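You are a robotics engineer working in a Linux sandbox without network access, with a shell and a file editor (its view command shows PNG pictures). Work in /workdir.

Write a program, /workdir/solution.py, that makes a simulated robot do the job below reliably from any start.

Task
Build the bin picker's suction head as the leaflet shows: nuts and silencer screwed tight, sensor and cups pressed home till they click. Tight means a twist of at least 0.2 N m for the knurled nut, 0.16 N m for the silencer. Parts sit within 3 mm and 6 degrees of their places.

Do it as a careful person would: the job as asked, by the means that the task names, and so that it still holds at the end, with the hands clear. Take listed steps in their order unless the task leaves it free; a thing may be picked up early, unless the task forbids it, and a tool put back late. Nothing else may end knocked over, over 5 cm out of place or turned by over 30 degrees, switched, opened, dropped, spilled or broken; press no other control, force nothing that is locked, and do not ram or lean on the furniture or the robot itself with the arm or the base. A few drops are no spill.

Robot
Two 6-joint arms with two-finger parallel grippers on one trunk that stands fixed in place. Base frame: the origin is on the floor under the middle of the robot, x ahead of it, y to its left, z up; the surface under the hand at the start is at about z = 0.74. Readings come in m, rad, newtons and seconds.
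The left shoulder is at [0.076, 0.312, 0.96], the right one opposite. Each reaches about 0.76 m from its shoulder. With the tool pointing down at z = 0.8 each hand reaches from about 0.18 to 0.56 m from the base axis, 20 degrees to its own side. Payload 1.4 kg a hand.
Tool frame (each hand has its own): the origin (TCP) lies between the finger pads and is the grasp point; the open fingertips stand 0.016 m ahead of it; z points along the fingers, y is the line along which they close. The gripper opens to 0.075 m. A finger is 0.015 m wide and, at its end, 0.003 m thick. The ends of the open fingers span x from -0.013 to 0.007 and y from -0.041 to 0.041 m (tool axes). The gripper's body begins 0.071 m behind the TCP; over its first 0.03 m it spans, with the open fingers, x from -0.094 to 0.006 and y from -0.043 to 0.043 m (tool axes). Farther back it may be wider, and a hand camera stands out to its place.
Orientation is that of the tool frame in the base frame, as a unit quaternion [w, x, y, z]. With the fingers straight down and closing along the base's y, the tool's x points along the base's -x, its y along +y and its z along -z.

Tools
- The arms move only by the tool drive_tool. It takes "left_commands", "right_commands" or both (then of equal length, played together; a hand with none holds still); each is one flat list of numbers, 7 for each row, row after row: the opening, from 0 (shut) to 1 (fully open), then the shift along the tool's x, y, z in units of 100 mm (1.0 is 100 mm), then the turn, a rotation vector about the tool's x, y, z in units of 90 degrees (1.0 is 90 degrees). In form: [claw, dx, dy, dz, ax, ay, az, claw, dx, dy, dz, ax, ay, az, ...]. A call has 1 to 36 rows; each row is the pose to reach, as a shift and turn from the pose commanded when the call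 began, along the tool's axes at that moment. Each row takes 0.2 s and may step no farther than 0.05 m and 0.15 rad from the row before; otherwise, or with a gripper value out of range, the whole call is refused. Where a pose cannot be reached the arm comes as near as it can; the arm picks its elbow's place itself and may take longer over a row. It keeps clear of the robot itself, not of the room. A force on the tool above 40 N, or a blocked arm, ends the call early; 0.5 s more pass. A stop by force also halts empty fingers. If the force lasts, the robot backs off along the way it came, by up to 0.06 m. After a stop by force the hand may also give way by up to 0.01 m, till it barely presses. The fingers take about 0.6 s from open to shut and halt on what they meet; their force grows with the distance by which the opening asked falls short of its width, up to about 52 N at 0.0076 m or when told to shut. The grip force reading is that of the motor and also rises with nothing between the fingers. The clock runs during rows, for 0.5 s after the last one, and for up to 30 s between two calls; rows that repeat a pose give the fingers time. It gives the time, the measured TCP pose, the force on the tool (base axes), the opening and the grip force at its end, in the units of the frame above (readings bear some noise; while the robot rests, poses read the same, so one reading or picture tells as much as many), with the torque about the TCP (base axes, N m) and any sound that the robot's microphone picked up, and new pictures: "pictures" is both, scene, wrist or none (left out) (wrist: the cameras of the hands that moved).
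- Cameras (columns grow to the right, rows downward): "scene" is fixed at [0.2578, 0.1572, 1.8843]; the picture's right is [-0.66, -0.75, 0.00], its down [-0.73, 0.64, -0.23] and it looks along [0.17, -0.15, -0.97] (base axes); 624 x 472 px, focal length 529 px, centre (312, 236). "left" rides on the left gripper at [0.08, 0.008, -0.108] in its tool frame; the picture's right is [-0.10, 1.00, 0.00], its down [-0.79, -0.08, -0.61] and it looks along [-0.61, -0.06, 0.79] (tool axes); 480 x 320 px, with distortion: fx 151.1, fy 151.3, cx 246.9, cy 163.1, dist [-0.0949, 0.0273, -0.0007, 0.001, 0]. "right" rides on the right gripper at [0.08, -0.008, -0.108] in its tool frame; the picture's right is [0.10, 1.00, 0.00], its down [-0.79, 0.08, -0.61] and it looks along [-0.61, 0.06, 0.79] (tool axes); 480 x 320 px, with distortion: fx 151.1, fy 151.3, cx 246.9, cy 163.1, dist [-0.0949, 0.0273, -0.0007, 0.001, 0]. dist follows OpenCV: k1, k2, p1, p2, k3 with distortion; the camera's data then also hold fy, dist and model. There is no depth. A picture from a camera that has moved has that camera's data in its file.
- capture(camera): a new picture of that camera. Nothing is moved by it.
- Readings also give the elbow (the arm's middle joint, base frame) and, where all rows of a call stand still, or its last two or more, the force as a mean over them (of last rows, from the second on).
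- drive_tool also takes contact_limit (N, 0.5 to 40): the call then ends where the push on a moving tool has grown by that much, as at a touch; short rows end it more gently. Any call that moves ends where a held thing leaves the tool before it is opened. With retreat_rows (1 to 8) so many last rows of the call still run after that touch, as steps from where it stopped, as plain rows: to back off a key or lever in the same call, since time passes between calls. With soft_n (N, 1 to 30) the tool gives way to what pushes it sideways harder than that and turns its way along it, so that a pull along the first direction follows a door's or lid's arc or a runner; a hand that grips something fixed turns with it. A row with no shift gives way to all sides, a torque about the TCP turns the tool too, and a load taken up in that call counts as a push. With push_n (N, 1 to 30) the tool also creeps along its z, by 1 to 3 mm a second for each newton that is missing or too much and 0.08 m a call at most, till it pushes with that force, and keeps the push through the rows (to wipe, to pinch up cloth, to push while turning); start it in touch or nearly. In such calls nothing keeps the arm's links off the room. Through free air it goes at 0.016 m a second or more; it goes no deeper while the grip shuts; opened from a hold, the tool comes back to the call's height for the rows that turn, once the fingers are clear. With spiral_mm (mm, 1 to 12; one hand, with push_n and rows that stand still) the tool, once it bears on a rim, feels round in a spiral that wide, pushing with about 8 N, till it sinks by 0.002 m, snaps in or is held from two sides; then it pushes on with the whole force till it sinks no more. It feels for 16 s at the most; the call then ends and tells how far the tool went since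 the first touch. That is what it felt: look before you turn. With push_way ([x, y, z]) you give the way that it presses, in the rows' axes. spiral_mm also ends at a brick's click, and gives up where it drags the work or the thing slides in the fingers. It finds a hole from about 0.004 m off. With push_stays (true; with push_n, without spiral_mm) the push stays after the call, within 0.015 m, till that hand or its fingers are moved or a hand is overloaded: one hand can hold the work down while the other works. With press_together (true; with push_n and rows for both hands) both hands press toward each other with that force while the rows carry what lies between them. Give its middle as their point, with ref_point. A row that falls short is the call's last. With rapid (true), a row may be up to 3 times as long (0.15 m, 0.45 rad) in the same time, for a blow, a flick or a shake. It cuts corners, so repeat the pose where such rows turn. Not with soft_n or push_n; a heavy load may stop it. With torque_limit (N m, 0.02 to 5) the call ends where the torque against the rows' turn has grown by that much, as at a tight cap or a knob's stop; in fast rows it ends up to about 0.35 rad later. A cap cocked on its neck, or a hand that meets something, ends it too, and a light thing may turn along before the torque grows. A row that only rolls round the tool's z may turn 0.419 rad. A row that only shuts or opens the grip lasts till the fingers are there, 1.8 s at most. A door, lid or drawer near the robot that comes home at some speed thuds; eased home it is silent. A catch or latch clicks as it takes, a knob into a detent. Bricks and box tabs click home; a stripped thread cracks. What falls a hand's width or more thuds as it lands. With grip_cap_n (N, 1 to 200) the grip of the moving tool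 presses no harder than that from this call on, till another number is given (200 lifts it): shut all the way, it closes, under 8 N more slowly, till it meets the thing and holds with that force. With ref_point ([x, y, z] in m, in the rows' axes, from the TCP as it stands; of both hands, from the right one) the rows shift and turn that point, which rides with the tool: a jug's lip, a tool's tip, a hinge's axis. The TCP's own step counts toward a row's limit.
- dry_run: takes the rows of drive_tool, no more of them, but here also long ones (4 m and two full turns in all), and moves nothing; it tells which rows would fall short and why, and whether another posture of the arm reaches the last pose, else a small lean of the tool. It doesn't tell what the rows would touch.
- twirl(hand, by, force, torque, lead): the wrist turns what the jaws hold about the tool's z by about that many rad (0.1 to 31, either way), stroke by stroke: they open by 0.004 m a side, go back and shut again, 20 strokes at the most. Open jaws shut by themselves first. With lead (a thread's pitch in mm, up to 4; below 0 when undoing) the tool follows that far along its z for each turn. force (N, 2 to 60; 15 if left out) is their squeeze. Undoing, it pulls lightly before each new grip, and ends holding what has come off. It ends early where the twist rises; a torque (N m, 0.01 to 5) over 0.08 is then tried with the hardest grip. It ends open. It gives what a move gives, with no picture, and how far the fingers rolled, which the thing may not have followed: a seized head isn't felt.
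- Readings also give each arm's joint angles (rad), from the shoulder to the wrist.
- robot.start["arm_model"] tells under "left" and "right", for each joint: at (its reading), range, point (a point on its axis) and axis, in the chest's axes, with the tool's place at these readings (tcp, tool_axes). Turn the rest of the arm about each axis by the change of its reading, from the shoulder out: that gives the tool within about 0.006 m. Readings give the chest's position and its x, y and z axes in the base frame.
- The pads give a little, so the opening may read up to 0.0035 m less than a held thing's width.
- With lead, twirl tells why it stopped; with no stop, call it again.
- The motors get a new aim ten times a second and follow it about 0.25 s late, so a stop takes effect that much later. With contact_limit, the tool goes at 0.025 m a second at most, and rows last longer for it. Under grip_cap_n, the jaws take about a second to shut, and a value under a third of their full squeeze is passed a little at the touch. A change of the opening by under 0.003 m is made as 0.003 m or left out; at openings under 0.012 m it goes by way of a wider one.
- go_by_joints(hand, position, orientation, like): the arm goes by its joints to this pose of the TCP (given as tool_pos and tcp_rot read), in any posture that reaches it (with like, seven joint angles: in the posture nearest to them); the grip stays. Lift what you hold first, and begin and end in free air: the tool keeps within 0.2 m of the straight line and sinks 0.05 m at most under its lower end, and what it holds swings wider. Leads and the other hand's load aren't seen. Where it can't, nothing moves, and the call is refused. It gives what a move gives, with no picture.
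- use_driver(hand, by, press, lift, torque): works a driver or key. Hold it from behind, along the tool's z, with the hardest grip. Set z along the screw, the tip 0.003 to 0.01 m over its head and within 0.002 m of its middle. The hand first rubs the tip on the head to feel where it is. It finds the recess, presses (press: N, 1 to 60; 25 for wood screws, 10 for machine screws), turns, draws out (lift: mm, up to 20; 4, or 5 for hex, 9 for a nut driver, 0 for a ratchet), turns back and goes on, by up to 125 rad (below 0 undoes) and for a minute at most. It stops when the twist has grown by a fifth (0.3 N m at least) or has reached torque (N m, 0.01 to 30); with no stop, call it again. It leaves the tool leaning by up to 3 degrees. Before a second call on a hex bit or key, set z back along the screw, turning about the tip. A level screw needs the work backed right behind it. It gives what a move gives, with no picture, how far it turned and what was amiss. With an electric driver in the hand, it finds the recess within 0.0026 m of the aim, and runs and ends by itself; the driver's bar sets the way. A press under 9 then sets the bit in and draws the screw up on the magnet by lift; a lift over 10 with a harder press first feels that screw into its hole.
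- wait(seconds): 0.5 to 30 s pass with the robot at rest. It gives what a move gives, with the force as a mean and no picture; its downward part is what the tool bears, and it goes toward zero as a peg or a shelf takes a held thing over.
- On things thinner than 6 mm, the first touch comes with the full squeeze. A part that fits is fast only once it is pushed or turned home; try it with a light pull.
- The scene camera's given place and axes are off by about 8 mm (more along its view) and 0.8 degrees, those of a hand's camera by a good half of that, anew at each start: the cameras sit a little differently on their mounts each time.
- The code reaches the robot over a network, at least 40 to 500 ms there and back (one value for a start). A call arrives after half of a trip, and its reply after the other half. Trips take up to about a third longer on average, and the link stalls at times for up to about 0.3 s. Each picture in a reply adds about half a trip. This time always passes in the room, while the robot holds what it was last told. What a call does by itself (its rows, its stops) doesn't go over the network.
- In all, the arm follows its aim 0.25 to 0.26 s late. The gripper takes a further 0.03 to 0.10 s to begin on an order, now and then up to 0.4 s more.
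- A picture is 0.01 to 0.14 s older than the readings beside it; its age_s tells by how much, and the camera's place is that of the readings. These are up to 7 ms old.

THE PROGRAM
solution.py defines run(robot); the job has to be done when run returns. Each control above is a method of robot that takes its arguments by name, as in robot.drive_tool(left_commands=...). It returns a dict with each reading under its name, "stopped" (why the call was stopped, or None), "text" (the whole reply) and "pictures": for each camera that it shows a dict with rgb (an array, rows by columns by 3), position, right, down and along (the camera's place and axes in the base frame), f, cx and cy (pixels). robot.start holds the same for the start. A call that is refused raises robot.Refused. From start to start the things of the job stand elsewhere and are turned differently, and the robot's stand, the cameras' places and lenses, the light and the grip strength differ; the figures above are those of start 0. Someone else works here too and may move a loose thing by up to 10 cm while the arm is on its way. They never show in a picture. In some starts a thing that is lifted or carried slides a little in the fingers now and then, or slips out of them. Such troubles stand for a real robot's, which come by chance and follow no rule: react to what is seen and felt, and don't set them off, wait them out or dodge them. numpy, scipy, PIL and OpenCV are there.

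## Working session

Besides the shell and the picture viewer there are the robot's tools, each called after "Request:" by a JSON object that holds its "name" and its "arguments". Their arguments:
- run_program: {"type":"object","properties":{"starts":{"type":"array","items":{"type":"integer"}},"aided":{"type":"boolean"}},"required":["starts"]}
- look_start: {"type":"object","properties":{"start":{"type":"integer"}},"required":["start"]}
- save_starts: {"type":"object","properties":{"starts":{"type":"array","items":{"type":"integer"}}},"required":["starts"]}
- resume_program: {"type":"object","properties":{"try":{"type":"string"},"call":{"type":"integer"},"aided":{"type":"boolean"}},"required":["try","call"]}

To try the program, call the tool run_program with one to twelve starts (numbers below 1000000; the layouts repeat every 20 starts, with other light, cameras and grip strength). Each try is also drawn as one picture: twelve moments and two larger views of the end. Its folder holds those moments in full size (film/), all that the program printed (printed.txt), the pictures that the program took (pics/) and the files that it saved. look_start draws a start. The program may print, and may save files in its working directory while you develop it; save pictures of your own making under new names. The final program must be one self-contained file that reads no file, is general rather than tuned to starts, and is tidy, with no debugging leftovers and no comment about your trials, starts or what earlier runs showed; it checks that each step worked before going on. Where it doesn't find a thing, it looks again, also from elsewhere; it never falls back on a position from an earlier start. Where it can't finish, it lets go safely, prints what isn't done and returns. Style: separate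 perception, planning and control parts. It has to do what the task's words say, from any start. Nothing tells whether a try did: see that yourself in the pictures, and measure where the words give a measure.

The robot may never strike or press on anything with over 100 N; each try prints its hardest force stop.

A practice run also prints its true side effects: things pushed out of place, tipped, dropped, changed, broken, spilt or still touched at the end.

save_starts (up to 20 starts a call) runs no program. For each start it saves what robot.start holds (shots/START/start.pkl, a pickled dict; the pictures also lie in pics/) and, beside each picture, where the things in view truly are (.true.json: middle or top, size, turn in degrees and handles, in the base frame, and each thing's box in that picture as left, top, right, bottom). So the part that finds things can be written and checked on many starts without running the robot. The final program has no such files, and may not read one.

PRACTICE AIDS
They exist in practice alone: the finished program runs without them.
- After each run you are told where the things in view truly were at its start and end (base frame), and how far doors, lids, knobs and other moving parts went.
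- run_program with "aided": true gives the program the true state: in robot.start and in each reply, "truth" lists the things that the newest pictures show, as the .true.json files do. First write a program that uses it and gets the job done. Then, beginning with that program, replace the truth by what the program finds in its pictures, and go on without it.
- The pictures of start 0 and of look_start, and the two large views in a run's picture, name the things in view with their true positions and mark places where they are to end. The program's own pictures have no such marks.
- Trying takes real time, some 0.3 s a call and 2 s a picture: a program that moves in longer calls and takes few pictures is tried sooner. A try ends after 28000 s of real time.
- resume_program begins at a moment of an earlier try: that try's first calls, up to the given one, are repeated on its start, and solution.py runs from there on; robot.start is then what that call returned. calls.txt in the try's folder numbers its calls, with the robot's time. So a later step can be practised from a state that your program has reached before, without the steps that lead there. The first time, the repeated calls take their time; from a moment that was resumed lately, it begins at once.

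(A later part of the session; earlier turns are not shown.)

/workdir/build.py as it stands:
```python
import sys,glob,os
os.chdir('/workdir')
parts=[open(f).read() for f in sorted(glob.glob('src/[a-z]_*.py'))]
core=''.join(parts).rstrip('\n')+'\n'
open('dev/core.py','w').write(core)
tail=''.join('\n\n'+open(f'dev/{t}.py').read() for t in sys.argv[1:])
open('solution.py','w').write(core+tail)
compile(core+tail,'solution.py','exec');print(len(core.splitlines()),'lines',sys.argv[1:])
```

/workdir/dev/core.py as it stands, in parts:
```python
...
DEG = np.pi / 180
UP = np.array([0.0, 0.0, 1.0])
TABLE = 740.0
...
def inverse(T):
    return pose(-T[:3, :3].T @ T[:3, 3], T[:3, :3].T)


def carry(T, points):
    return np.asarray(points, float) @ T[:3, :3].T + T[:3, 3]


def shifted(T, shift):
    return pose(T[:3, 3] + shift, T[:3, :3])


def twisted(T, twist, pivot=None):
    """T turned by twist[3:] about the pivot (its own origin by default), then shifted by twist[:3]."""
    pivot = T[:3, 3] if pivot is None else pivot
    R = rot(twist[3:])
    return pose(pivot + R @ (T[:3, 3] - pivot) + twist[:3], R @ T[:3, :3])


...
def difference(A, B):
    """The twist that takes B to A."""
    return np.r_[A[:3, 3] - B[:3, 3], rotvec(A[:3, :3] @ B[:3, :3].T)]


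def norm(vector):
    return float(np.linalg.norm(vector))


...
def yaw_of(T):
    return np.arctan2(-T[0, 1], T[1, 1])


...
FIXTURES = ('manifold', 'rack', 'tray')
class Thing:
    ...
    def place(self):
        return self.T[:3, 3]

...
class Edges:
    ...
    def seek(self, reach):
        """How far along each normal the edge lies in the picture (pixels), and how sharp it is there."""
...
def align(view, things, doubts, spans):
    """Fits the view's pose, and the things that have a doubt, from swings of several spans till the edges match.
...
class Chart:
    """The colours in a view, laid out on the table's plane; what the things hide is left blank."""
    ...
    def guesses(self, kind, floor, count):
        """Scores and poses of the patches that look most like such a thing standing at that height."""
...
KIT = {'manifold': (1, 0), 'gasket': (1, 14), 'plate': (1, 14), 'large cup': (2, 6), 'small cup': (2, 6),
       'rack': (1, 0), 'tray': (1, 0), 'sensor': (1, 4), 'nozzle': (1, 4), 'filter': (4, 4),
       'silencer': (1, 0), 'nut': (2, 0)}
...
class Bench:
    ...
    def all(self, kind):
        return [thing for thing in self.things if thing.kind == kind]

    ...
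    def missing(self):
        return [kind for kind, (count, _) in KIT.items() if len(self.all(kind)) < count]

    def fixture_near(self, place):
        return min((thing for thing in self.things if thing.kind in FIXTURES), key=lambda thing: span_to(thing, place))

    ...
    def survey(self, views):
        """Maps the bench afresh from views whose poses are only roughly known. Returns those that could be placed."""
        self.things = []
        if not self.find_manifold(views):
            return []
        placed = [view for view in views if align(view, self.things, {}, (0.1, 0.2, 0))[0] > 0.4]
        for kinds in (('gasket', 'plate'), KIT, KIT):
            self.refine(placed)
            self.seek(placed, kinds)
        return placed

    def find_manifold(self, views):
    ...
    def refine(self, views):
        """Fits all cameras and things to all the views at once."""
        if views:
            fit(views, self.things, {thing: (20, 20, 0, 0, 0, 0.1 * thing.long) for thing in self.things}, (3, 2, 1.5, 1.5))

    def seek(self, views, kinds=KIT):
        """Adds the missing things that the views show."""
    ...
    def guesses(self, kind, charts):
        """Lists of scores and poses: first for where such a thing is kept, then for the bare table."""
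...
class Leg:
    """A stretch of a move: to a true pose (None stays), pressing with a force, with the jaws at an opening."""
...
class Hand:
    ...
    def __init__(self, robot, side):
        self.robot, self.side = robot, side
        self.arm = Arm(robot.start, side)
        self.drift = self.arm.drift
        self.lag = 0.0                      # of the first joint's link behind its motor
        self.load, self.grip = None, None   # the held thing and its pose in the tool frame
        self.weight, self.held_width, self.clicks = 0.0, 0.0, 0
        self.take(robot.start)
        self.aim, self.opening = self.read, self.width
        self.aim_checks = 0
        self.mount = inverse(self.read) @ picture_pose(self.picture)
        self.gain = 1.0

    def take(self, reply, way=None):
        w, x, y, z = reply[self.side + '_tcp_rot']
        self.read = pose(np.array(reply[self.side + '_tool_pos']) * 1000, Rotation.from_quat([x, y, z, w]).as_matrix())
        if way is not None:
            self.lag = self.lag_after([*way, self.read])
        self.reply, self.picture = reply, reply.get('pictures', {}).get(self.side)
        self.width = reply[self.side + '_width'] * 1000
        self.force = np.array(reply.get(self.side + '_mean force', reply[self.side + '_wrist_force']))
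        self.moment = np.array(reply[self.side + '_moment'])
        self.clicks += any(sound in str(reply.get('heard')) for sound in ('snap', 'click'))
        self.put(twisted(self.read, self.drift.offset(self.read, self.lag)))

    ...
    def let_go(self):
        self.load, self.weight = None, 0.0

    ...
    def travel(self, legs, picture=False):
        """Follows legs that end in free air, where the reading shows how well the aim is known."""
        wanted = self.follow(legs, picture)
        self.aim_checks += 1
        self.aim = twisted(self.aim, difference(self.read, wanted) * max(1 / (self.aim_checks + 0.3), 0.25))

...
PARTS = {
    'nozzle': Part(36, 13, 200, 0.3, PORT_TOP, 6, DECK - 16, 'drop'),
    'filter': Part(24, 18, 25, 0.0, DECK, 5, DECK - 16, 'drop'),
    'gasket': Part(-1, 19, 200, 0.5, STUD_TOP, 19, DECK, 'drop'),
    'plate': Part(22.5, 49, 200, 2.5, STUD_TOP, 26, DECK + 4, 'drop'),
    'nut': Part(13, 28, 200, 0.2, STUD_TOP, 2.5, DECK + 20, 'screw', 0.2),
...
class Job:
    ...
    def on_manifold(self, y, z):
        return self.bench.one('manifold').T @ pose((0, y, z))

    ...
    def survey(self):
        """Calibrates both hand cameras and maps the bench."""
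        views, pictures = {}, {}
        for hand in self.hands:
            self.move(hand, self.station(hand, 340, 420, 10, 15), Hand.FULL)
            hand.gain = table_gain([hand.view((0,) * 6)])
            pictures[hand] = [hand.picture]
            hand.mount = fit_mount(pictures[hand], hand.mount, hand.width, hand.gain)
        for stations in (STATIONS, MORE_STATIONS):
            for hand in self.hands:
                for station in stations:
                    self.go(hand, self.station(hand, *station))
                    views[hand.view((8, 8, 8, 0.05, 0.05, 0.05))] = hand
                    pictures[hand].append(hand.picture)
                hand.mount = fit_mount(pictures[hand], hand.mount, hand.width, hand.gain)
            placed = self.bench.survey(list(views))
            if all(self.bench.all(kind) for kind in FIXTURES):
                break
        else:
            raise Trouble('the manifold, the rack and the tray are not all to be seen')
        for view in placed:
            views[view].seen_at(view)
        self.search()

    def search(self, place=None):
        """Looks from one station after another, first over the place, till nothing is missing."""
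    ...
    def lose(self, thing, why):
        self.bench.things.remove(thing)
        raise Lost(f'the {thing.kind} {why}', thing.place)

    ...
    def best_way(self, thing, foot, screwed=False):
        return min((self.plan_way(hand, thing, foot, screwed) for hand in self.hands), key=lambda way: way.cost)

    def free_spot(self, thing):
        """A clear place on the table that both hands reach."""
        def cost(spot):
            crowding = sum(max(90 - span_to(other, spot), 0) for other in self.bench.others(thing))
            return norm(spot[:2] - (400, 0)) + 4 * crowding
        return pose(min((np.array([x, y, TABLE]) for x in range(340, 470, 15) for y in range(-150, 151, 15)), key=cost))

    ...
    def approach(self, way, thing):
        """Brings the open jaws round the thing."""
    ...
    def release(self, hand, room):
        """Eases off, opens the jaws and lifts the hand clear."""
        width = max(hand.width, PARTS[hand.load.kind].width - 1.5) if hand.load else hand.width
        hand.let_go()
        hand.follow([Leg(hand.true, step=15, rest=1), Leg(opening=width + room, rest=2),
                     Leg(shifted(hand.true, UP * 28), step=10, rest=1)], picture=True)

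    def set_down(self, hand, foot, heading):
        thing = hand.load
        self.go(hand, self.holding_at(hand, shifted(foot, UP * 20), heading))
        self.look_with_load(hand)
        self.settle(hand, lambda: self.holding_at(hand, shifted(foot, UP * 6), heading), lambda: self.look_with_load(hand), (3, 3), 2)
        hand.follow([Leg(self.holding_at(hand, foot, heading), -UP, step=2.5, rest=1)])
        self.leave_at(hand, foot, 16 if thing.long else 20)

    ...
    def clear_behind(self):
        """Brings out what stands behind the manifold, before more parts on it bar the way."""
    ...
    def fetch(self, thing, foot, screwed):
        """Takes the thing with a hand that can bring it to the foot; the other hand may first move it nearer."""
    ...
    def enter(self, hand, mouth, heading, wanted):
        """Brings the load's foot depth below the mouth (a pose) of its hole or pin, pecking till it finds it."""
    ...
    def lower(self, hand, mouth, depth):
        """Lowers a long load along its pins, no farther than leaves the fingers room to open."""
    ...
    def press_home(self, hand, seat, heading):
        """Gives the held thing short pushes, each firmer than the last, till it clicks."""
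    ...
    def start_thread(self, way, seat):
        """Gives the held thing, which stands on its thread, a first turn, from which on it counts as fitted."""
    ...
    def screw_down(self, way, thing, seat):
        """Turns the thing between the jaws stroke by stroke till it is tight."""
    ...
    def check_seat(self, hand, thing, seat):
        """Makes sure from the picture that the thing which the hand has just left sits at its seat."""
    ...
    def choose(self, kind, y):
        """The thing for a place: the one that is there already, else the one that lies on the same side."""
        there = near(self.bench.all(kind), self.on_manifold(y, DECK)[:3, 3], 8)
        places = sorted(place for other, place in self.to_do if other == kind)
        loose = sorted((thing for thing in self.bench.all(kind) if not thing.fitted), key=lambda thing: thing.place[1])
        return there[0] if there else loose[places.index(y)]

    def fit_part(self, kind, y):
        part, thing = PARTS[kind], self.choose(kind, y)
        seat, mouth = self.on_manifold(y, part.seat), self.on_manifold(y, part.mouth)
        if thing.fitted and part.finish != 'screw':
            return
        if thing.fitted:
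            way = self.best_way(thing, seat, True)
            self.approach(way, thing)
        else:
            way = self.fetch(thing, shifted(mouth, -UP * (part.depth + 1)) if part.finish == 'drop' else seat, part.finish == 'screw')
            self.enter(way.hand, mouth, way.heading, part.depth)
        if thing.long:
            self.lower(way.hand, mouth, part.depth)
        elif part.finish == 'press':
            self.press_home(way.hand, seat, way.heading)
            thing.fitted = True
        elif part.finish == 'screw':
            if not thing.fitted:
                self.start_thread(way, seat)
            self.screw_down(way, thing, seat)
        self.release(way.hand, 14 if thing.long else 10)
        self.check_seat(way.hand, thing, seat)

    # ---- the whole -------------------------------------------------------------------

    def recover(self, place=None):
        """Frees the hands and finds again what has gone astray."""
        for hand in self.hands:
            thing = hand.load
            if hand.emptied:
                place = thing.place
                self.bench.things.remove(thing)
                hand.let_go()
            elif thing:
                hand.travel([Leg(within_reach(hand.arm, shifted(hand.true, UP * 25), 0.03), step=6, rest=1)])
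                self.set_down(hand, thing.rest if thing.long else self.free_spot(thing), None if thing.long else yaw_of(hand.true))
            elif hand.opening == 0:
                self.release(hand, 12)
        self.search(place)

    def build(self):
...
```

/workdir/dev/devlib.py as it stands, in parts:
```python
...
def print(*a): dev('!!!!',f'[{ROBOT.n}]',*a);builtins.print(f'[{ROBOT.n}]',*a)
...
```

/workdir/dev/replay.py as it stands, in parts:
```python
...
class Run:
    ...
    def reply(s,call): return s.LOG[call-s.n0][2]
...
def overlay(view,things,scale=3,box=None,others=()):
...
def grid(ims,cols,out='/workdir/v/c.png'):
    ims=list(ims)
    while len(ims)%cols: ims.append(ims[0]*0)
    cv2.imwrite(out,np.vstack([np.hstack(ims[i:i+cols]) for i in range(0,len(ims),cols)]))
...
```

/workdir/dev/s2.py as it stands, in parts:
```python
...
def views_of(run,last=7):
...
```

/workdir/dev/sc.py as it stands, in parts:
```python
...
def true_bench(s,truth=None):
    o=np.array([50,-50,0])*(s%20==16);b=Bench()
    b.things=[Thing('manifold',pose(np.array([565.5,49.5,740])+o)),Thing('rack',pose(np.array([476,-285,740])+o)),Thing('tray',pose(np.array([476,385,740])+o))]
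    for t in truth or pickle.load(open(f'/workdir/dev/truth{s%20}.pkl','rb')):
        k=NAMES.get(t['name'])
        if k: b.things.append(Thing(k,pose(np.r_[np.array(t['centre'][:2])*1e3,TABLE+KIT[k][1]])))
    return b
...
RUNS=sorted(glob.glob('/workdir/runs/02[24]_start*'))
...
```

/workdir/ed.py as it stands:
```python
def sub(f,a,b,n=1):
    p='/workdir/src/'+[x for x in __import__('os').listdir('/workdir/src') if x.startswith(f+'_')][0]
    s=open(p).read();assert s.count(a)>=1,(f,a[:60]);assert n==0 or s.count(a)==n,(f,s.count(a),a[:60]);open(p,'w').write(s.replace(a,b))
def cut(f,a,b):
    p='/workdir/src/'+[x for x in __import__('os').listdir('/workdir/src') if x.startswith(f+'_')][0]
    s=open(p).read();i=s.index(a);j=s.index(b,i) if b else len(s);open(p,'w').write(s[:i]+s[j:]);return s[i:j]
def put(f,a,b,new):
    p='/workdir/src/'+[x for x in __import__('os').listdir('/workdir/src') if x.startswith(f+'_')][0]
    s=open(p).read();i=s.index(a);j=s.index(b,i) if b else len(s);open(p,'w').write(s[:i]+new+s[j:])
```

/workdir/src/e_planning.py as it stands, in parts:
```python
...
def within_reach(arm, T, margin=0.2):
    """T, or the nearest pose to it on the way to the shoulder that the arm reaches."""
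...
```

```bash
cd /workdir; cat dev/s2.py; ls runs/031_start85 runs/031_start85/pics; grep SURVEY runs/031_start85/dev.txt;  grep SURVEY runs/030_start85/dev.txt; cat runs/031_start85/pics/003_left.json; cat dev/replay.py
```

```text
from replay import *
def views_of(run,last=7):
    r=Run(run);st=r.reply(0);vs=[];hands={}
    class Rb: start=dict(st,pictures={c:r.picture(0,c) for c in('left','right')})
    for side in('left','right'):
        h=Hand(Rb,side);calls=[c for (c,cam) in sorted(r.files) if cam==side and 0<c<=last];reps=[dict(r.reply(c),pictures={side:r.picture(c,side)}) for c in calls]
        def mk():
            out=[]
            for rep in reps: h.take(rep);out.append(h.view((8,8,8,.05,.05,.05)))
            return out
        h.gain=table_gain(mk()[:1]);h.mount=fit_mount([x['pictures'][side] for x in reps],h.mount,h.width,h.gain);hands[side]=h;vs+=mk()[1:]
    return vs,hands
runs/031_start85:
calls.txt
dev.txt
film
film.png
pics
printed.txt
solution.py

runs/031_start85/pics:
000_left.json
000_left.png
000_right.json
000_right.png
000_scene.json
000_scene.png
001_left.json
001_left.png
002_right.json
002_right.png
004_left.json
004_left.png
005_left.json
005_left.png
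008_right.json
008_right.png
010_right.json
010_right.png
013_left.json
013_left.png
016_right.json
016_right.png
019_left.json
019_left.png
022_right.json
022_right.png
025_left.json
025_left.png
026_left.json
026_left.png
028_left.json
028_left.png
029_left.json
029_left.png
031_left.json
031_left.png
032_left.json
032_left.png
SURVEY [566.2 30.5 740.0] 0.8 gasket[-1.2 -2.0] plate[-0.0 40.3] large cup[0.3 40.2] large cup[0.0 0.7] small cup[-0.5 0.6] filter[-0.6 -3.0] small cup[0.2 39.8] nozzle[-0.6 -2.2] nut[5.8 1.3] nut[9.6 10.4] silencer[-0.4 -0.6] sensor[-0.9 -4.0] filter[-0.7 -3.7] filter[-0.3 -3.5] filter[-17.6 630.2]
SURVEY [565.8 50.2 740.0] 0.7 gasket[-0.6 -1.9] plate[-0.5 0.1] large cup[-1.3 0.3] large cup[-0.7 0.0] small cup[-0.8 -0.2] small cup[-1.7 -0.2] sensor[0.7 -2.4] nozzle[-0.4 -1.8] filter[-0.2 -2.2] filter[0.1 -2.5] filter[-0.4 -1.9] filter[-0.2 -2.1] silencer[1.7 -0.6] nut[-0.2 -0.5] nut[1.6 -0.4]
import sys,glob,pickle,cv2,numpy as np,types
sys.path.insert(0,'/workdir/dev')
from core import *
np.set_printoptions(suppress=True,linewidth=220,formatter={"float":lambda x:f"{x:.1f}"},legacy="1.25")
class Run:
    def __init__(s,d):
        s.d=d if d.startswith('/') else '/workdir/runs/'+d
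        s.LOG,s.LOOKS=pickle.load(open(s.d+'/log.pkl','rb'))[:2]
        s.n0=s.LOG[0][1].get('n0',0);s.files={}
        for cam in('left','right','scene'):
            fs=sorted(glob.glob(f'{s.d}/pics/*_{cam}.png'),key=lambda f:int(f.split('/')[-1].split('_')[0]))
            cs=[i+s.n0 for i,l in enumerate(s.LOG) if cam in l[2].get('pictures',{})]
            for c,f in zip(cs[::-1],fs[::-1]): s.files[c,cam]=f
    def reply(s,call): return s.LOG[call-s.n0][2]
    def picture(s,call,cam):
        return dict(s.reply(call)['pictures'][cam],rgb=cv2.imread(s.files[call,cam])[...,::-1].copy())
    def rec(s,call): return [r for r in s.LOOKS if r['call']==call][-1]
    def scene(s,r,key='true'):
        b=Bench();b.things=[Thing(k,T) for k,T,h in r['things']]
        for i,(t,(k,T,h)) in enumerate(zip(b.things,r['things'])):
            t.fitted=h
            if key=='true': t.T=r['after'][i]
        h=Hand.__new__(Hand);h.side=r['side'];h.picture=s.picture(r['call'],r['side'])
        h.mount,h.gain,h.width,h.grip,h.read,h.lag=[r[k] for k in('mount','gain','width','grip','read','lag')]
        h.grip=r.get('grip2',h.grip) if key=='true' else h.grip
        h.load=None if r['load'] is None else b.things[r['load']]
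        h.drift=types.SimpleNamespace(looks=[0,0,0],learn=lambda*a:None);h.put(r.get(key,r['pred']))
        return b,h,{b.things[i]:d for i,d in r['loose'].items()}
def overlay(view,things,scale=3,box=None,others=()):
    im=np.clip(view.image,0,255).astype(np.uint8)[...,::-1]
    im=cv2.resize(im,None,fx=scale,fy=scale,interpolation=cv2.INTER_CUBIC)
    e=Edges(view,things,others);o,sh=e.seek(1.5)
    for p,a,b in zip(e.pixels,o,sh):
        cv2.circle(im,tuple(np.round((p+0.5)*scale*16-8).astype(int)),16,(0,255,0) if b>5 and abs(a)<0.8 else(255,0,255),-1,cv2.LINE_AA,4)
    if 'dist' in view.picture: im=im[::-1,::-1]
    if box: im=im[box[1]*scale:box[3]*scale,box[0]*scale:box[2]*scale]
    return np.ascontiguousarray(im)
def grid(ims,cols,out='/workdir/v/c.png'):
    ims=list(ims)
    while len(ims)%cols: ims.append(ims[0]*0)
    cv2.imwrite(out,np.vstack([np.hstack(ims[i:i+cols]) for i in range(0,len(ims),cols)]))
def show(run,calls,cols=2,scale=2,box=None,draw=True):
    ims=[]
    for c in calls:
        b,h,l=run.scene(run.rec(c));v=h.view((0,)*6)
        if h.load: v.riders=v.riders[:1]
        im=overlay(v,b.things if draw else [],scale,box);cv2.putText(im,str(c),(3,14),0,0.5,(0,255,255),1);ims.append(im)
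    grid(ims,cols)
if __name__=='__main__':
    show(Run(sys.argv[1]),[abs(int(a)) for a in sys.argv[5:]],int(sys.argv[2]),int(sys.argv[3]),eval(sys.argv[4]),not sys.argv[5].startswith('-'))cat: runs/031_start85/pics/003_left.json: No such file or directory
```

```bash
cd /workdir; mkdir -p /tmp/r85/pics; python3 - <<'E'
import pickle,glob,json,shutil,sys
sys.path.insert(0,'dev')
import core
LOG,LOOKS=pickle.load(open('runs/030_start85/log.pkl','rb'))
LOG=LOG[:8]
for cam in('left','right','scene'):
    fs=sorted(glob.glob(f'runs/031_start85/pics/*_{cam}.png'))
    cs=[i for i,l in enumerate(LOG) if cam in l[2].get('pictures',{})]
    for c,f in zip(cs,fs):
        shutil.copy(f,'/tmp/r85/pics');j=json.load(open(f[:-3]+'json'));p=LOG[c][2]['pictures'][cam]
        print(c,f,j['position'],p['position'])
pickle.dump((LOG,[]),open('/tmp/r85/log.pkl','wb'))
E
cd dev; export OMP_NUM_THREADS=1 OPENBLAS_NUM_THREADS=1; cat > s9.py <<'E'
from s2 import *
vs,hands=views_of(sys.argv[1]);b=Bench()
print([(round(float(s),2),T[:2,3],round(yaw_of(T)/DEG)) for v in vs for s,T in Chart(v).guesses('manifold',TABLE,1)])
b.find_manifold(vs);print(b.things[0].place,yaw_of(b.things[0].T)/DEG)
for v in vs:
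    for sp in(0.1,0.2,0):
        q=align(v,b.things,{},(sp,))[0];d=difference(v.T,v.expected);print(sp,round(q,2),d[:3],d[3:]/DEG)
    q=align(v,b.things,{},(0.1,0.2,0))[0];print('->',round(q,2))
grid([overlay(v,b.things,1) for v in vs],2)
E
python3 s9.py /tmp/r85; cp /workdir/v/c.png /workdir/v/d.png; python3 s9.py 030_start85
```

```text
0 runs/031_start85/pics/000_left.png [0.173, 0.4815, 1.1032] [0.173  0.4815 1.1032]
1 runs/031_start85/pics/001_left.png [0.2347, 0.4097, 1.0312] [0.2348 0.4097 1.0315]
3 runs/031_start85/pics/004_left.png [0.3346, 0.1437, 1.0296] [0.3342 0.1447 1.0305]
4 runs/031_start85/pics/005_left.png [0.341, 0.3279, 1.0298] [0.3413 0.3297 1.0277]
0 runs/031_start85/pics/000_right.png [0.1908, -0.4596, 1.1033] [ 0.1908 -0.4596  1.1033]
2 runs/031_start85/pics/002_right.png [0.2347, -0.4105, 1.0319] [ 0.234  -0.4105  1.0309]
6 runs/031_start85/pics/008_right.png [0.335, -0.1448, 1.0285] [ 0.3348 -0.1455  1.0297]
7 runs/031_start85/pics/010_right.png [0.3403, -0.3255, 1.0267] [ 0.3398 -0.3256  1.0278]
0 runs/031_start85/pics/000_scene.png [0.217, -0.0256, 1.8787] [ 0.217  -0.0256  1.8787]
[(0.54, array([575.2, 5.5]), 6), (0.65, array([622.9, -55.7]), 6), (0.7, array([556.1, 56.4]), 2), (0.76, array([547.4, 25.1]), 2)]
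[565.7 15.3 740.0] 4.000000000000003
0.1 0.9 [-2.0 -41.7 -1.7] [4.7 0.0 0.4]
0.2 0.9 [-1.5 -42.3 -1.2] [4.7 0.2 0.5]
0 0.0 [4.0 4.6 9.0] [1.7 2.2 -2.1]
-> 0.9
0.1 0.93 [-16.0 -49.9 4.2] [3.4 2.6 0.8]
0.2 0.62 [-10.4 -33.3 5.4] [2.1 3.4 -0.6]
0 0.0 [-1.9 -5.4 7.9] [1.0 -0.2 0.1]
-> 0.93
0.1 0.57 [-4.8 -15.3 6.1] [-4.5 -1.0 -2.0]
0.2 0.58 [-6.0 -14.7 5.4] [-4.5 -1.2 -2.1]
0 0.5 [0.7 7.7 -3.7] [-2.0 -1.2 0.1]
-> 0.58
0.1 0.48 [-7.3 2.8 -10.7] [-4.1 -4.5 -3.8]
0.2 0.51 [-7.6 2.8 -9.9] [-4.2 -4.5 -3.8]
0 0.63 [3.9 -5.9 7.0] [-0.5 -1.3 1.1]
-> 0.63
[(0.54, array([572.9, 33.8]), 6), (0.65, array([625.2, -60.4]), 6), (0.68, array([560.8, 49.3]), 2), (0.77, array([552.1, 27.5]), 2)]
[566.9 30.7 740.0] 4.000000000000003
0.1 0.92 [-2.7 -26.5 -1.5] [4.6 -0.0 0.6]
0.2 0.92 [-2.6 -26.6 -1.3] [4.7 0.0 0.6]
0 0.92 [-2.7 -26.2 -1.5] [4.6 -0.0 0.5]
-> 0.92
0.1 0.92 [-17.6 -34.9 -0.3] [3.1 2.3 1.0]
0.2 0.91 [-17.6 -34.6 -0.4] [3.1 2.3 0.9]
0 0.0 [5.1 -0.3 -8.6] [-0.2 -1.2 -1.2]
-> 0.92
0.1 0.77 [-1.8 -30.2 -1.2] [-0.7 -1.4 1.8]
0.2 0.79 [-0.1 -30.2 -0.6] [-0.7 -1.1 1.9]
0 0.0 [2.7 5.3 3.6] [-1.4 -0.2 1.7]
-> 0.77
0.1 0.6 [7.8 1.8 4.4] [0.1 -1.1 1.8]
0.2 0.85 [11.3 -30.9 -2.0] [0.2 -1.6 1.7]
0 0.0 [-4.9 1.5 -9.3] [-0.8 -4.2 0.9]
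-> 0.85
```

```bash
cd /workdir; cat > e1.py <<'E'
from ed import *
sub('d','''        placed = [view for view in views if align(view, self.things, {}, (0.1, 0.2, 0))[0] > 0.4]
        for kinds in (('gasket', 'plate'), KIT, KIT):
            self.refine(placed)
            self.seek(placed, kinds)
        return placed
''','''        for slack, kinds in ((0.08, ()), (0.2, ('gasket', 'plate')), (0.3, KIT)):
            qualities = [align(view, self.things, {}, (0.1, 0.2, 0))[0] for view in views]
            placed = [view for view, quality in zip(views, qualities) if quality > max(max(qualities) - slack, 0.4)]
            self.refine(placed)
            self.seek(placed, kinds)
        self.refine(placed)
        self.seek(placed)
        return placed
''')
E
python3 e1.py; python3 build.py devlib x16; cd dev;export OMP_NUM_THREADS=1 OPENBLAS_NUM_THREADS=1; cat > s10.py <<'E'
# robustness of the first alignment against a bad first guess of the manifold
from sc import *
rng=np.random.default_rng(int(sys.argv[1]))
runs=(['/tmp/r85','/workdir/runs/030_start85','/workdir/runs/030_start65','/workdir/runs/030_start45']+RUNS)[int(sys.argv[1])::2]
for run in runs:
    s=int(run.split('start')[1]) if 'start' in run else 85
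    vs,_=views_of(run);tb=true_bench(s)
    # reference: best of several shifted starts on the true layout
    ref=[]
    for v in vs:
        q=align(v,tb.things,{},(0.1,0.2,0))[0];ref.append((q,v.T))
    out=f'{os.path.basename(run)} ref {[round(float(q),2) for q,_ in ref]}'
    for dy in(-40,40):
        b=Bench();b.things=[Thing('manifold',twisted(tb.things[0].T,np.r_[rng.normal()*15,dy,0,0,0,rng.normal()*0.06]))]
        for slack in(0.08,0.2):
            qs=[align(v,b.things,{},(0.1,0.2,0))[0] for v in vs]
            G=tb.things[0].T@inverse(b.things[0].T);bad=[norm((G@v.T)[:3,3]-T[:3,3])>15 for v,(q,T) in zip(vs,ref)]
            placed=[v for v,q in zip(vs,qs) if q>max(max(qs)-slack,0.4)];b.refine(placed)
            out+=' | '+' '.join(f"{q:.2f}{'X' if x else ''}{'!' if x and v in placed else ''}" for q,x,v in zip(qs,bad,vs))
    print(out,flush=True)
E
(python3 s10.py 0 > /tmp/a0 & python3 s10.py 1 > /tmp/a1; wait); cat /tmp/a0 /tmp/a1
```

```text
1621 lines ['devlib', 'x16']
r85 ref [0.88, 0.93, 0.76, 0.8] | 0.91 0.93 0.53X 0.83 | 0.92 0.94 0.77 0.84 | 0.91 0.95 0.67X 0.63X | 0.91 0.93 0.78 0.84
030_start65 ref [0.88, 0.94, 0.86, 0.84] | 0.90 0.92 0.63X 0.61X | 0.90 0.93 0.84 0.91 | 0.91 0.93 0.70X 0.88X! | 0.91 0.93 0.85 0.90
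022_start0 ref [0.89, 0.93, 0.87, 0.88] | 0.92 0.91 0.62X 0.90 | 0.92 0.91 0.89 0.91 | 0.91 0.82 0.69X 0.88 | 0.92 0.91 0.89 0.90
022_start10 ref [0.9, 0.92, 0.92, 0.91] | 0.94 0.93 0.00X 0.94 | 0.94 0.93 0.95 0.94 | 0.94 0.59X 0.94 0.65X | 0.94 0.93 0.95 0.94
022_start12 ref [0.88, 0.91, 0.87, 0.86] | 0.91 0.91 0.88 0.92 | 0.91 0.91 0.89 0.92 | 0.90 0.91 0.89 0.82X | 0.90 0.91 0.89 0.92
022_start2 ref [0.88, 0.91, 0.8, 0.8] | 0.93 0.57X 0.55X 0.54X | 0.93 0.93 0.77 0.87X! | 0.93 0.93 0.67X 0.87 | 0.93 0.93 0.78X! 0.88
022_start8 ref [0.88, 0.93, 0.9, 0.88] | 0.90 0.90 0.89 0.91 | 0.92 0.92 0.90 0.90 | 0.91 0.79 0.55X 0.69X | 0.91 0.91 0.91 0.91
024_start0 ref [0.9, 0.92, 0.85, 0.88] | 0.91 0.90 0.65X 0.49X | 0.92 0.91 0.86 0.91 | 0.92 0.75 0.50X 0.76X | 0.92 0.91 0.85 0.91
024_start12 ref [0.88, 0.91, 0.88, 0.87] | 0.91 0.93 0.64X 0.60X | 0.91 0.94 0.88 0.94 | 0.90 0.93 0.85 0.90 | 0.91 0.94 0.88 0.94
024_start14 ref [0.81, 0.87, 0.84, 0.82] | 0.85 0.91X! 0.50X 0.91 | 0.84X! 0.92X! 0.84X! 0.90 | 0.80 0.94 0.84X 0.87X! | 0.84X! 0.91X! 0.85X! 0.89X!
024_start17 ref [0.83, 0.91, 0.91, 0.9] | 0.76 0.56X 0.57X 0.65X | 0.84 0.88 0.87 0.95 | 0.85 0.87 0.77 0.94 | 0.86 0.87 0.88 0.96
024_start8 ref [0.89, 0.93, 0.9, 0.89] | 0.90 0.92 0.83 0.92 | 0.90 0.93 0.91 0.93 | 0.91 0.92 0.91 0.90X! | 0.90 0.93 0.91 0.93
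030_start85 ref [0.89, 0.93, 0.76, 0.76] | 0.91 0.69 0.58X 0.61X | 0.92 0.92 0.81 0.88 | 0.91 0.56X 0.55X 0.67X | 0.93 0.92 0.81 0.88
030_start45 ref [0.85, 0.92, 0.91, 0.88] | 0.82 0.90 0.55X 0.65X | 0.83 0.90 0.87 0.91 | 0.80 0.89 0.78X 0.91 | 0.84 0.90 0.87 0.91
022_start1 ref [0.88, 0.91, 0.87, 0.88] | 0.91 0.88 0.72X 0.93 | 0.94 0.92 0.88 0.92 | 0.94 0.92 0.81 0.94 | 0.94 0.92 0.88 0.92
022_start11 ref [0.9, 0.93, 0.82, 0.84] | 0.94 0.93 0.83 0.92 | 0.94 0.92 0.80 0.92 | 0.94 0.92 0.77 0.90 | 0.94 0.92 0.79 0.93
022_start13 ref [0.88, 0.91, 0.89, 0.88] | 0.90 0.86 0.88 0.92 | 0.91 0.88 0.86 0.92 | 0.90 0.65 0.70X 0.55X | 0.91 0.88 0.87 0.92
022_start6 ref [0.89, 0.92, 0.88, 0.89] | 0.90 0.92 0.68X 0.94 | 0.91 0.92 0.88 0.94 | 0.91 0.91 0.80 0.92 | 0.91 0.92 0.89 0.94
022_start9 ref [0.89, 0.91, 0.88, 0.87] | 0.92 0.91 0.00X 0.00X | 0.92 0.91 0.90 0.92 | 0.92 0.63X 0.70X 0.70X | 0.92 0.91 0.90 0.92
024_start1 ref [0.86, 0.9, 0.88, 0.87] | 0.89 0.90 0.86 0.94 | 0.89 0.89 0.88 0.94 | 0.90X! 0.53X 0.54X 0.70X | 0.90 0.90 0.87 0.94
024_start13 ref [0.88, 0.9, 0.89, 0.88] | 0.74X! 0.54X 0.64X 0.63X | 0.88 0.91 0.89 0.94 | 0.90 0.90 0.87 0.95 | 0.89 0.91 0.89 0.95
024_start16 ref [0.9, 0.92, 0.89, 0.88] | 0.90 0.90 0.93 0.89 | 0.89 0.90 0.93 0.90 | 0.90 0.90 0.71X 0.90 | 0.90 0.90 0.93 0.90
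024_start6 ref [0.89, 0.91, 0.87, 0.88] | 0.92 0.90 0.71 0.92 | 0.91 0.91 0.91 0.92 | 0.91 0.57X 0.71X 0.71X | 0.91 0.91 0.90 0.93
024_start9 ref [0.89, 0.9, 0.87, 0.87] | 0.93 0.93 0.61X 0.94 | 0.93 0.93 0.91 0.94 | 0.92 0.57X 0.76 0.68X | 0.93 0.93 0.91 0.94
```

```bash
cd /workdir/dev;export OMP_NUM_THREADS=1 OPENBLAS_NUM_THREADS=1; cat > s11.py <<'E'
# full offline survey against the truth
from sc import *
import time
runs=(['/tmp/r85']+['/workdir/runs/'+r for r in sys.argv[2:]] if len(sys.argv)>2 else ['/tmp/r85','/workdir/runs/030_start85','/workdir/runs/030_start65','/workdir/runs/030_start45']+RUNS)[int(sys.argv[1])::2]
for run in runs:
    s=int(run.split('start')[1]) if 'start' in run else 85
    vs,_=views_of(run);tb=true_bench(s);b=Bench();t0=time.time();placed=b.survey(vs);G=tb.things[0].T@inverse(b.things[0].T)
    errs=[(min(norm(carry(G,t.place)[:2]-u.place[:2]) for u in tb.all(t.kind)),t.kind) for t in b.things]
    print(os.path.basename(run),len(placed),f'{time.time()-t0:.0f}s',b.things[0].place[:2],f'{yaw_of(b.things[0].T)/DEG:.1f}','missing',b.missing(),[(round(e,1),k) for e,k in errs if e>2.5],flush=True)
E
(python3 s11.py 0 > /tmp/a0 & python3 s11.py 1 > /tmp/a1; wait); cat /tmp/a0 /tmp/a1
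```

```text
r85 4 22s [564.9 51.4] 0.8 missing ['nut'] []
030_start65 4 22s [565.6 50.3] 0.7 missing ['nut'] []
022_start0 4 18s [567.4 50.1] -0.5 missing [] []
022_start10 4 19s [567.5 47.0] -0.6 missing [] []
022_start12 4 23s [564.5 55.1] 1.4 missing [] []
022_start2 4 19s [566.2 48.9] 0.3 missing [] [(2.5, 'sensor')]
022_start8 4 19s [567.2 48.0] -0.4 missing [] []
024_start0 4 19s [567.4 50.1] -0.4 missing [] []
024_start12 4 23s [564.9 53.5] 1.4 missing [] []
024_start14 4 18s [566.0 52.2] 0.4 missing [] []
024_start17 4 19s [567.2 49.4] -0.0 missing [] []
024_start8 4 19s [567.4 48.0] -0.3 missing [] []
030_start85 4 22s [566.0 50.9] 0.7 missing ['nut'] [(2.8, 'silencer')]
030_start45 4 21s [566.2 50.3] 0.7 missing ['nut'] []
022_start1 4 18s [568.2 44.9] -0.5 missing [] []
022_start11 4 18s [566.9 50.6] 0.9 missing [] []
022_start13 4 19s [566.2 51.9] 1.1 missing [] []
022_start6 4 18s [566.7 50.2] 0.2 missing [] []
022_start9 4 18s [566.5 51.4] 0.5 missing [] []
024_start1 4 19s [567.9 45.0] -0.5 missing [] []
024_start13 4 19s [566.1 52.0] 1.1 missing [] []
024_start16 4 18s [618.0 -1.9] -0.4 missing [] []
024_start6 4 19s [566.6 50.1] 0.2 missing [] []
024_start9 4 18s [566.8 51.4] 0.5 missing [] []
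```

```bash
cd /workdir; grep -h TEXT runs/02[2-9]*/dev.txt runs/03*/dev.txt | grep -o "heard[^']*\|'[a-z ]*sound[^']*" | sort | uniq -c | sort -rn | head; grep -h TEXT runs/024*/dev.txt | sed 's/[0-9.-]\+//g' | sort | uniq -c | sort -rn | head -12 | cut -c1-220; cat dev/summ.py
```

```text
     66 heard: snap
     50       TEXT ['heard: snap']
      1       TEXT ['stopped in row  (right hand): the held thing left the tool; the commanded pose is now the measured one']
      1       TEXT ['stopped in row  (left hand): the held thing left the tool; the commanded pose is now the measured one']
import sys,glob,re,pickle
for d in sorted(glob.glob(f'/workdir/runs/{sys.argv[1]}_start*'),key=lambda d:int(d.split('start')[-1])):
    L=open(d+'/dev.txt').read().splitlines();out=[];cur=None;pecks=0
    for l in L:
        if l.startswith('########'):
            if cur and pecks>1: out.append(f'{cur}x{pecks}')
            cur=re.sub(r"[(' )]",'',l[13:].split('call')[0]);pecks=0;last=l
        if re.match(r'\[\d+\] . enter w',l): pecks+=1+(pecks==0)
    print(d.split('/')[-1],last[9:],*out)
    for l in L:
        if l.startswith('!!!!') or ('TEXT' in l and 'snap' not in l) or 'Error' in l: print('    ',l.strip()[:170])
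```

```bash
cd /workdir; cat > e1.py <<'E'
from ed import *
sub('f','''        self.clicks += any(sound in str(reply.get('heard')) for sound in ('snap', 'click'))
''','''        heard = str(reply.get('heard'))
        self.clicks += ('snap' in heard or 'click' in heard) - ('pop' in heard)
''')
sub('f','''        self.weight, self.held_width, self.clicks = 0.0, 0.0, 0
''','''        self.weight, self.held_width = 0.0, 0.0
        self.clicks = 0                     # things heard snapping home, less those heard popping off
''')
sub('d','''    def fixture_near(''','''    def mapped(self):
        return all(self.all(kind) for kind in FIXTURES)

    def fixture_near(''')
sub('g','''            if all(self.bench.all(kind) for kind in FIXTURES):
''','''            if self.bench.mapped():
''')
put('g','''    def fit_part(''','''@@END''' if 0 else None,'''    def fit_part(self, kind, y):
        part, thing = PARTS[kind], self.choose(kind, y)
        seat, mouth = self.on_manifold(y, part.seat), self.on_manifold(y, part.mouth)
        if thing.fitted and part.finish != 'screw':
            return
        if thing.fitted:
            way = self.best_way(thing, seat, True)
            self.approach(way, thing)
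        else:
            way = self.fetch(thing, shifted(mouth, -UP * (part.depth + 1)) if part.finish == 'drop' else seat, part.finish == 'screw')
            self.enter(way.hand, mouth, way.heading, part.depth)
        hand, clicks = way.hand, way.hand.clicks
        if thing.long:
            self.lower(hand, mouth, part.depth)
        elif part.finish == 'press':
            self.press_home(hand, seat, way.heading)
            thing.fitted = True
        elif part.finish == 'screw':
            if not thing.fitted:
                self.start_thread(way, seat)
            self.screw_down(way, thing, seat)
        self.release(hand, 14 if thing.long else 10)
        if part.finish == 'press' and hand.clicks <= clicks:
            self.lose(thing, 'has popped off again')
        self.check_seat(hand, thing, seat)

    # ---- the whole -------------------------------------------------------------------

    def free(self, hand):
        """Sets down what the hand holds. Returns the place over which it has let a thing slip, if it has."""
        thing = hand.load
        if hand.emptied:
            self.bench.things.remove(thing)
            hand.let_go()
            return thing.place
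        if thing and not thing.fitted:
            hand.travel([Leg(within_reach(hand.arm, shifted(hand.true, UP * 25), 0.03), step=6, rest=1)])
            self.set_down(hand, thing.rest if thing.long else self.free_spot(thing), None if thing.long else yaw_of(hand.true))
        elif thing or hand.opening == 0:
            self.release(hand, 12)
        return None

    def recover(self, place=None):
        """Frees the hands and finds again what has gone astray."""
        for hand in self.hands:
            slipped = self.free(hand)
            place = place if slipped is None else slipped
        self.search(place)

    def build(self):
        setbacks, place = 0, None
        while self.to_do:
            try:
                if not self.bench.mapped():
                    self.survey()
                elif setbacks:
                    self.recover(place)
                self.clear_behind()
                self.fit_part(*self.to_do[0])
                self.to_do.pop(0)
                setbacks = 0
            except (Trouble, self.robot.Refused) as trouble:
                setbacks, place = setbacks + 1, getattr(trouble, 'place', None)
                if setbacks > 5:
                    raise
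                print(f'Trying again, as {trouble}.')

    def withdraw(self):
        """Lets go of whatever is still held and takes the hands clear."""
        for hand in self.hands:
            for step in (self.free, self.free, self.park, self.park):
                try:
                    step(hand)
                except (Trouble, self.robot.Refused) as trouble:
                    print(f'While withdrawing, {trouble}.')


def run(robot):
    job = Job(robot)
    try:
        job.build()
    except Exception as error:
        print(f'Stopped, as {error}.')
    job.withdraw()
    if job.to_do:
        print('Not done:', ', '.join(f'{kind} at {y} mm along the manifold' for kind, y in job.to_do))
    else:
        print('The suction head is built.')
''')
E
python3 e1.py; grep -n "_wrap('recover'" dev/devlib.py; cat >> dev/devlib.py <<'E'
_build=Job.build
def build(self):
    try: _build(self)
    except Trouble: raise
    except Exception: traceback.print_exc(file=sys.stdout);traceback.print_exc(file=DEV);raise
Job.build=build
E
python3 build.py devlib
```

```text
110:_wrap('recover',lambda s,*a:mark(f'recover {a}'))
1647 lines ['devlib']
```

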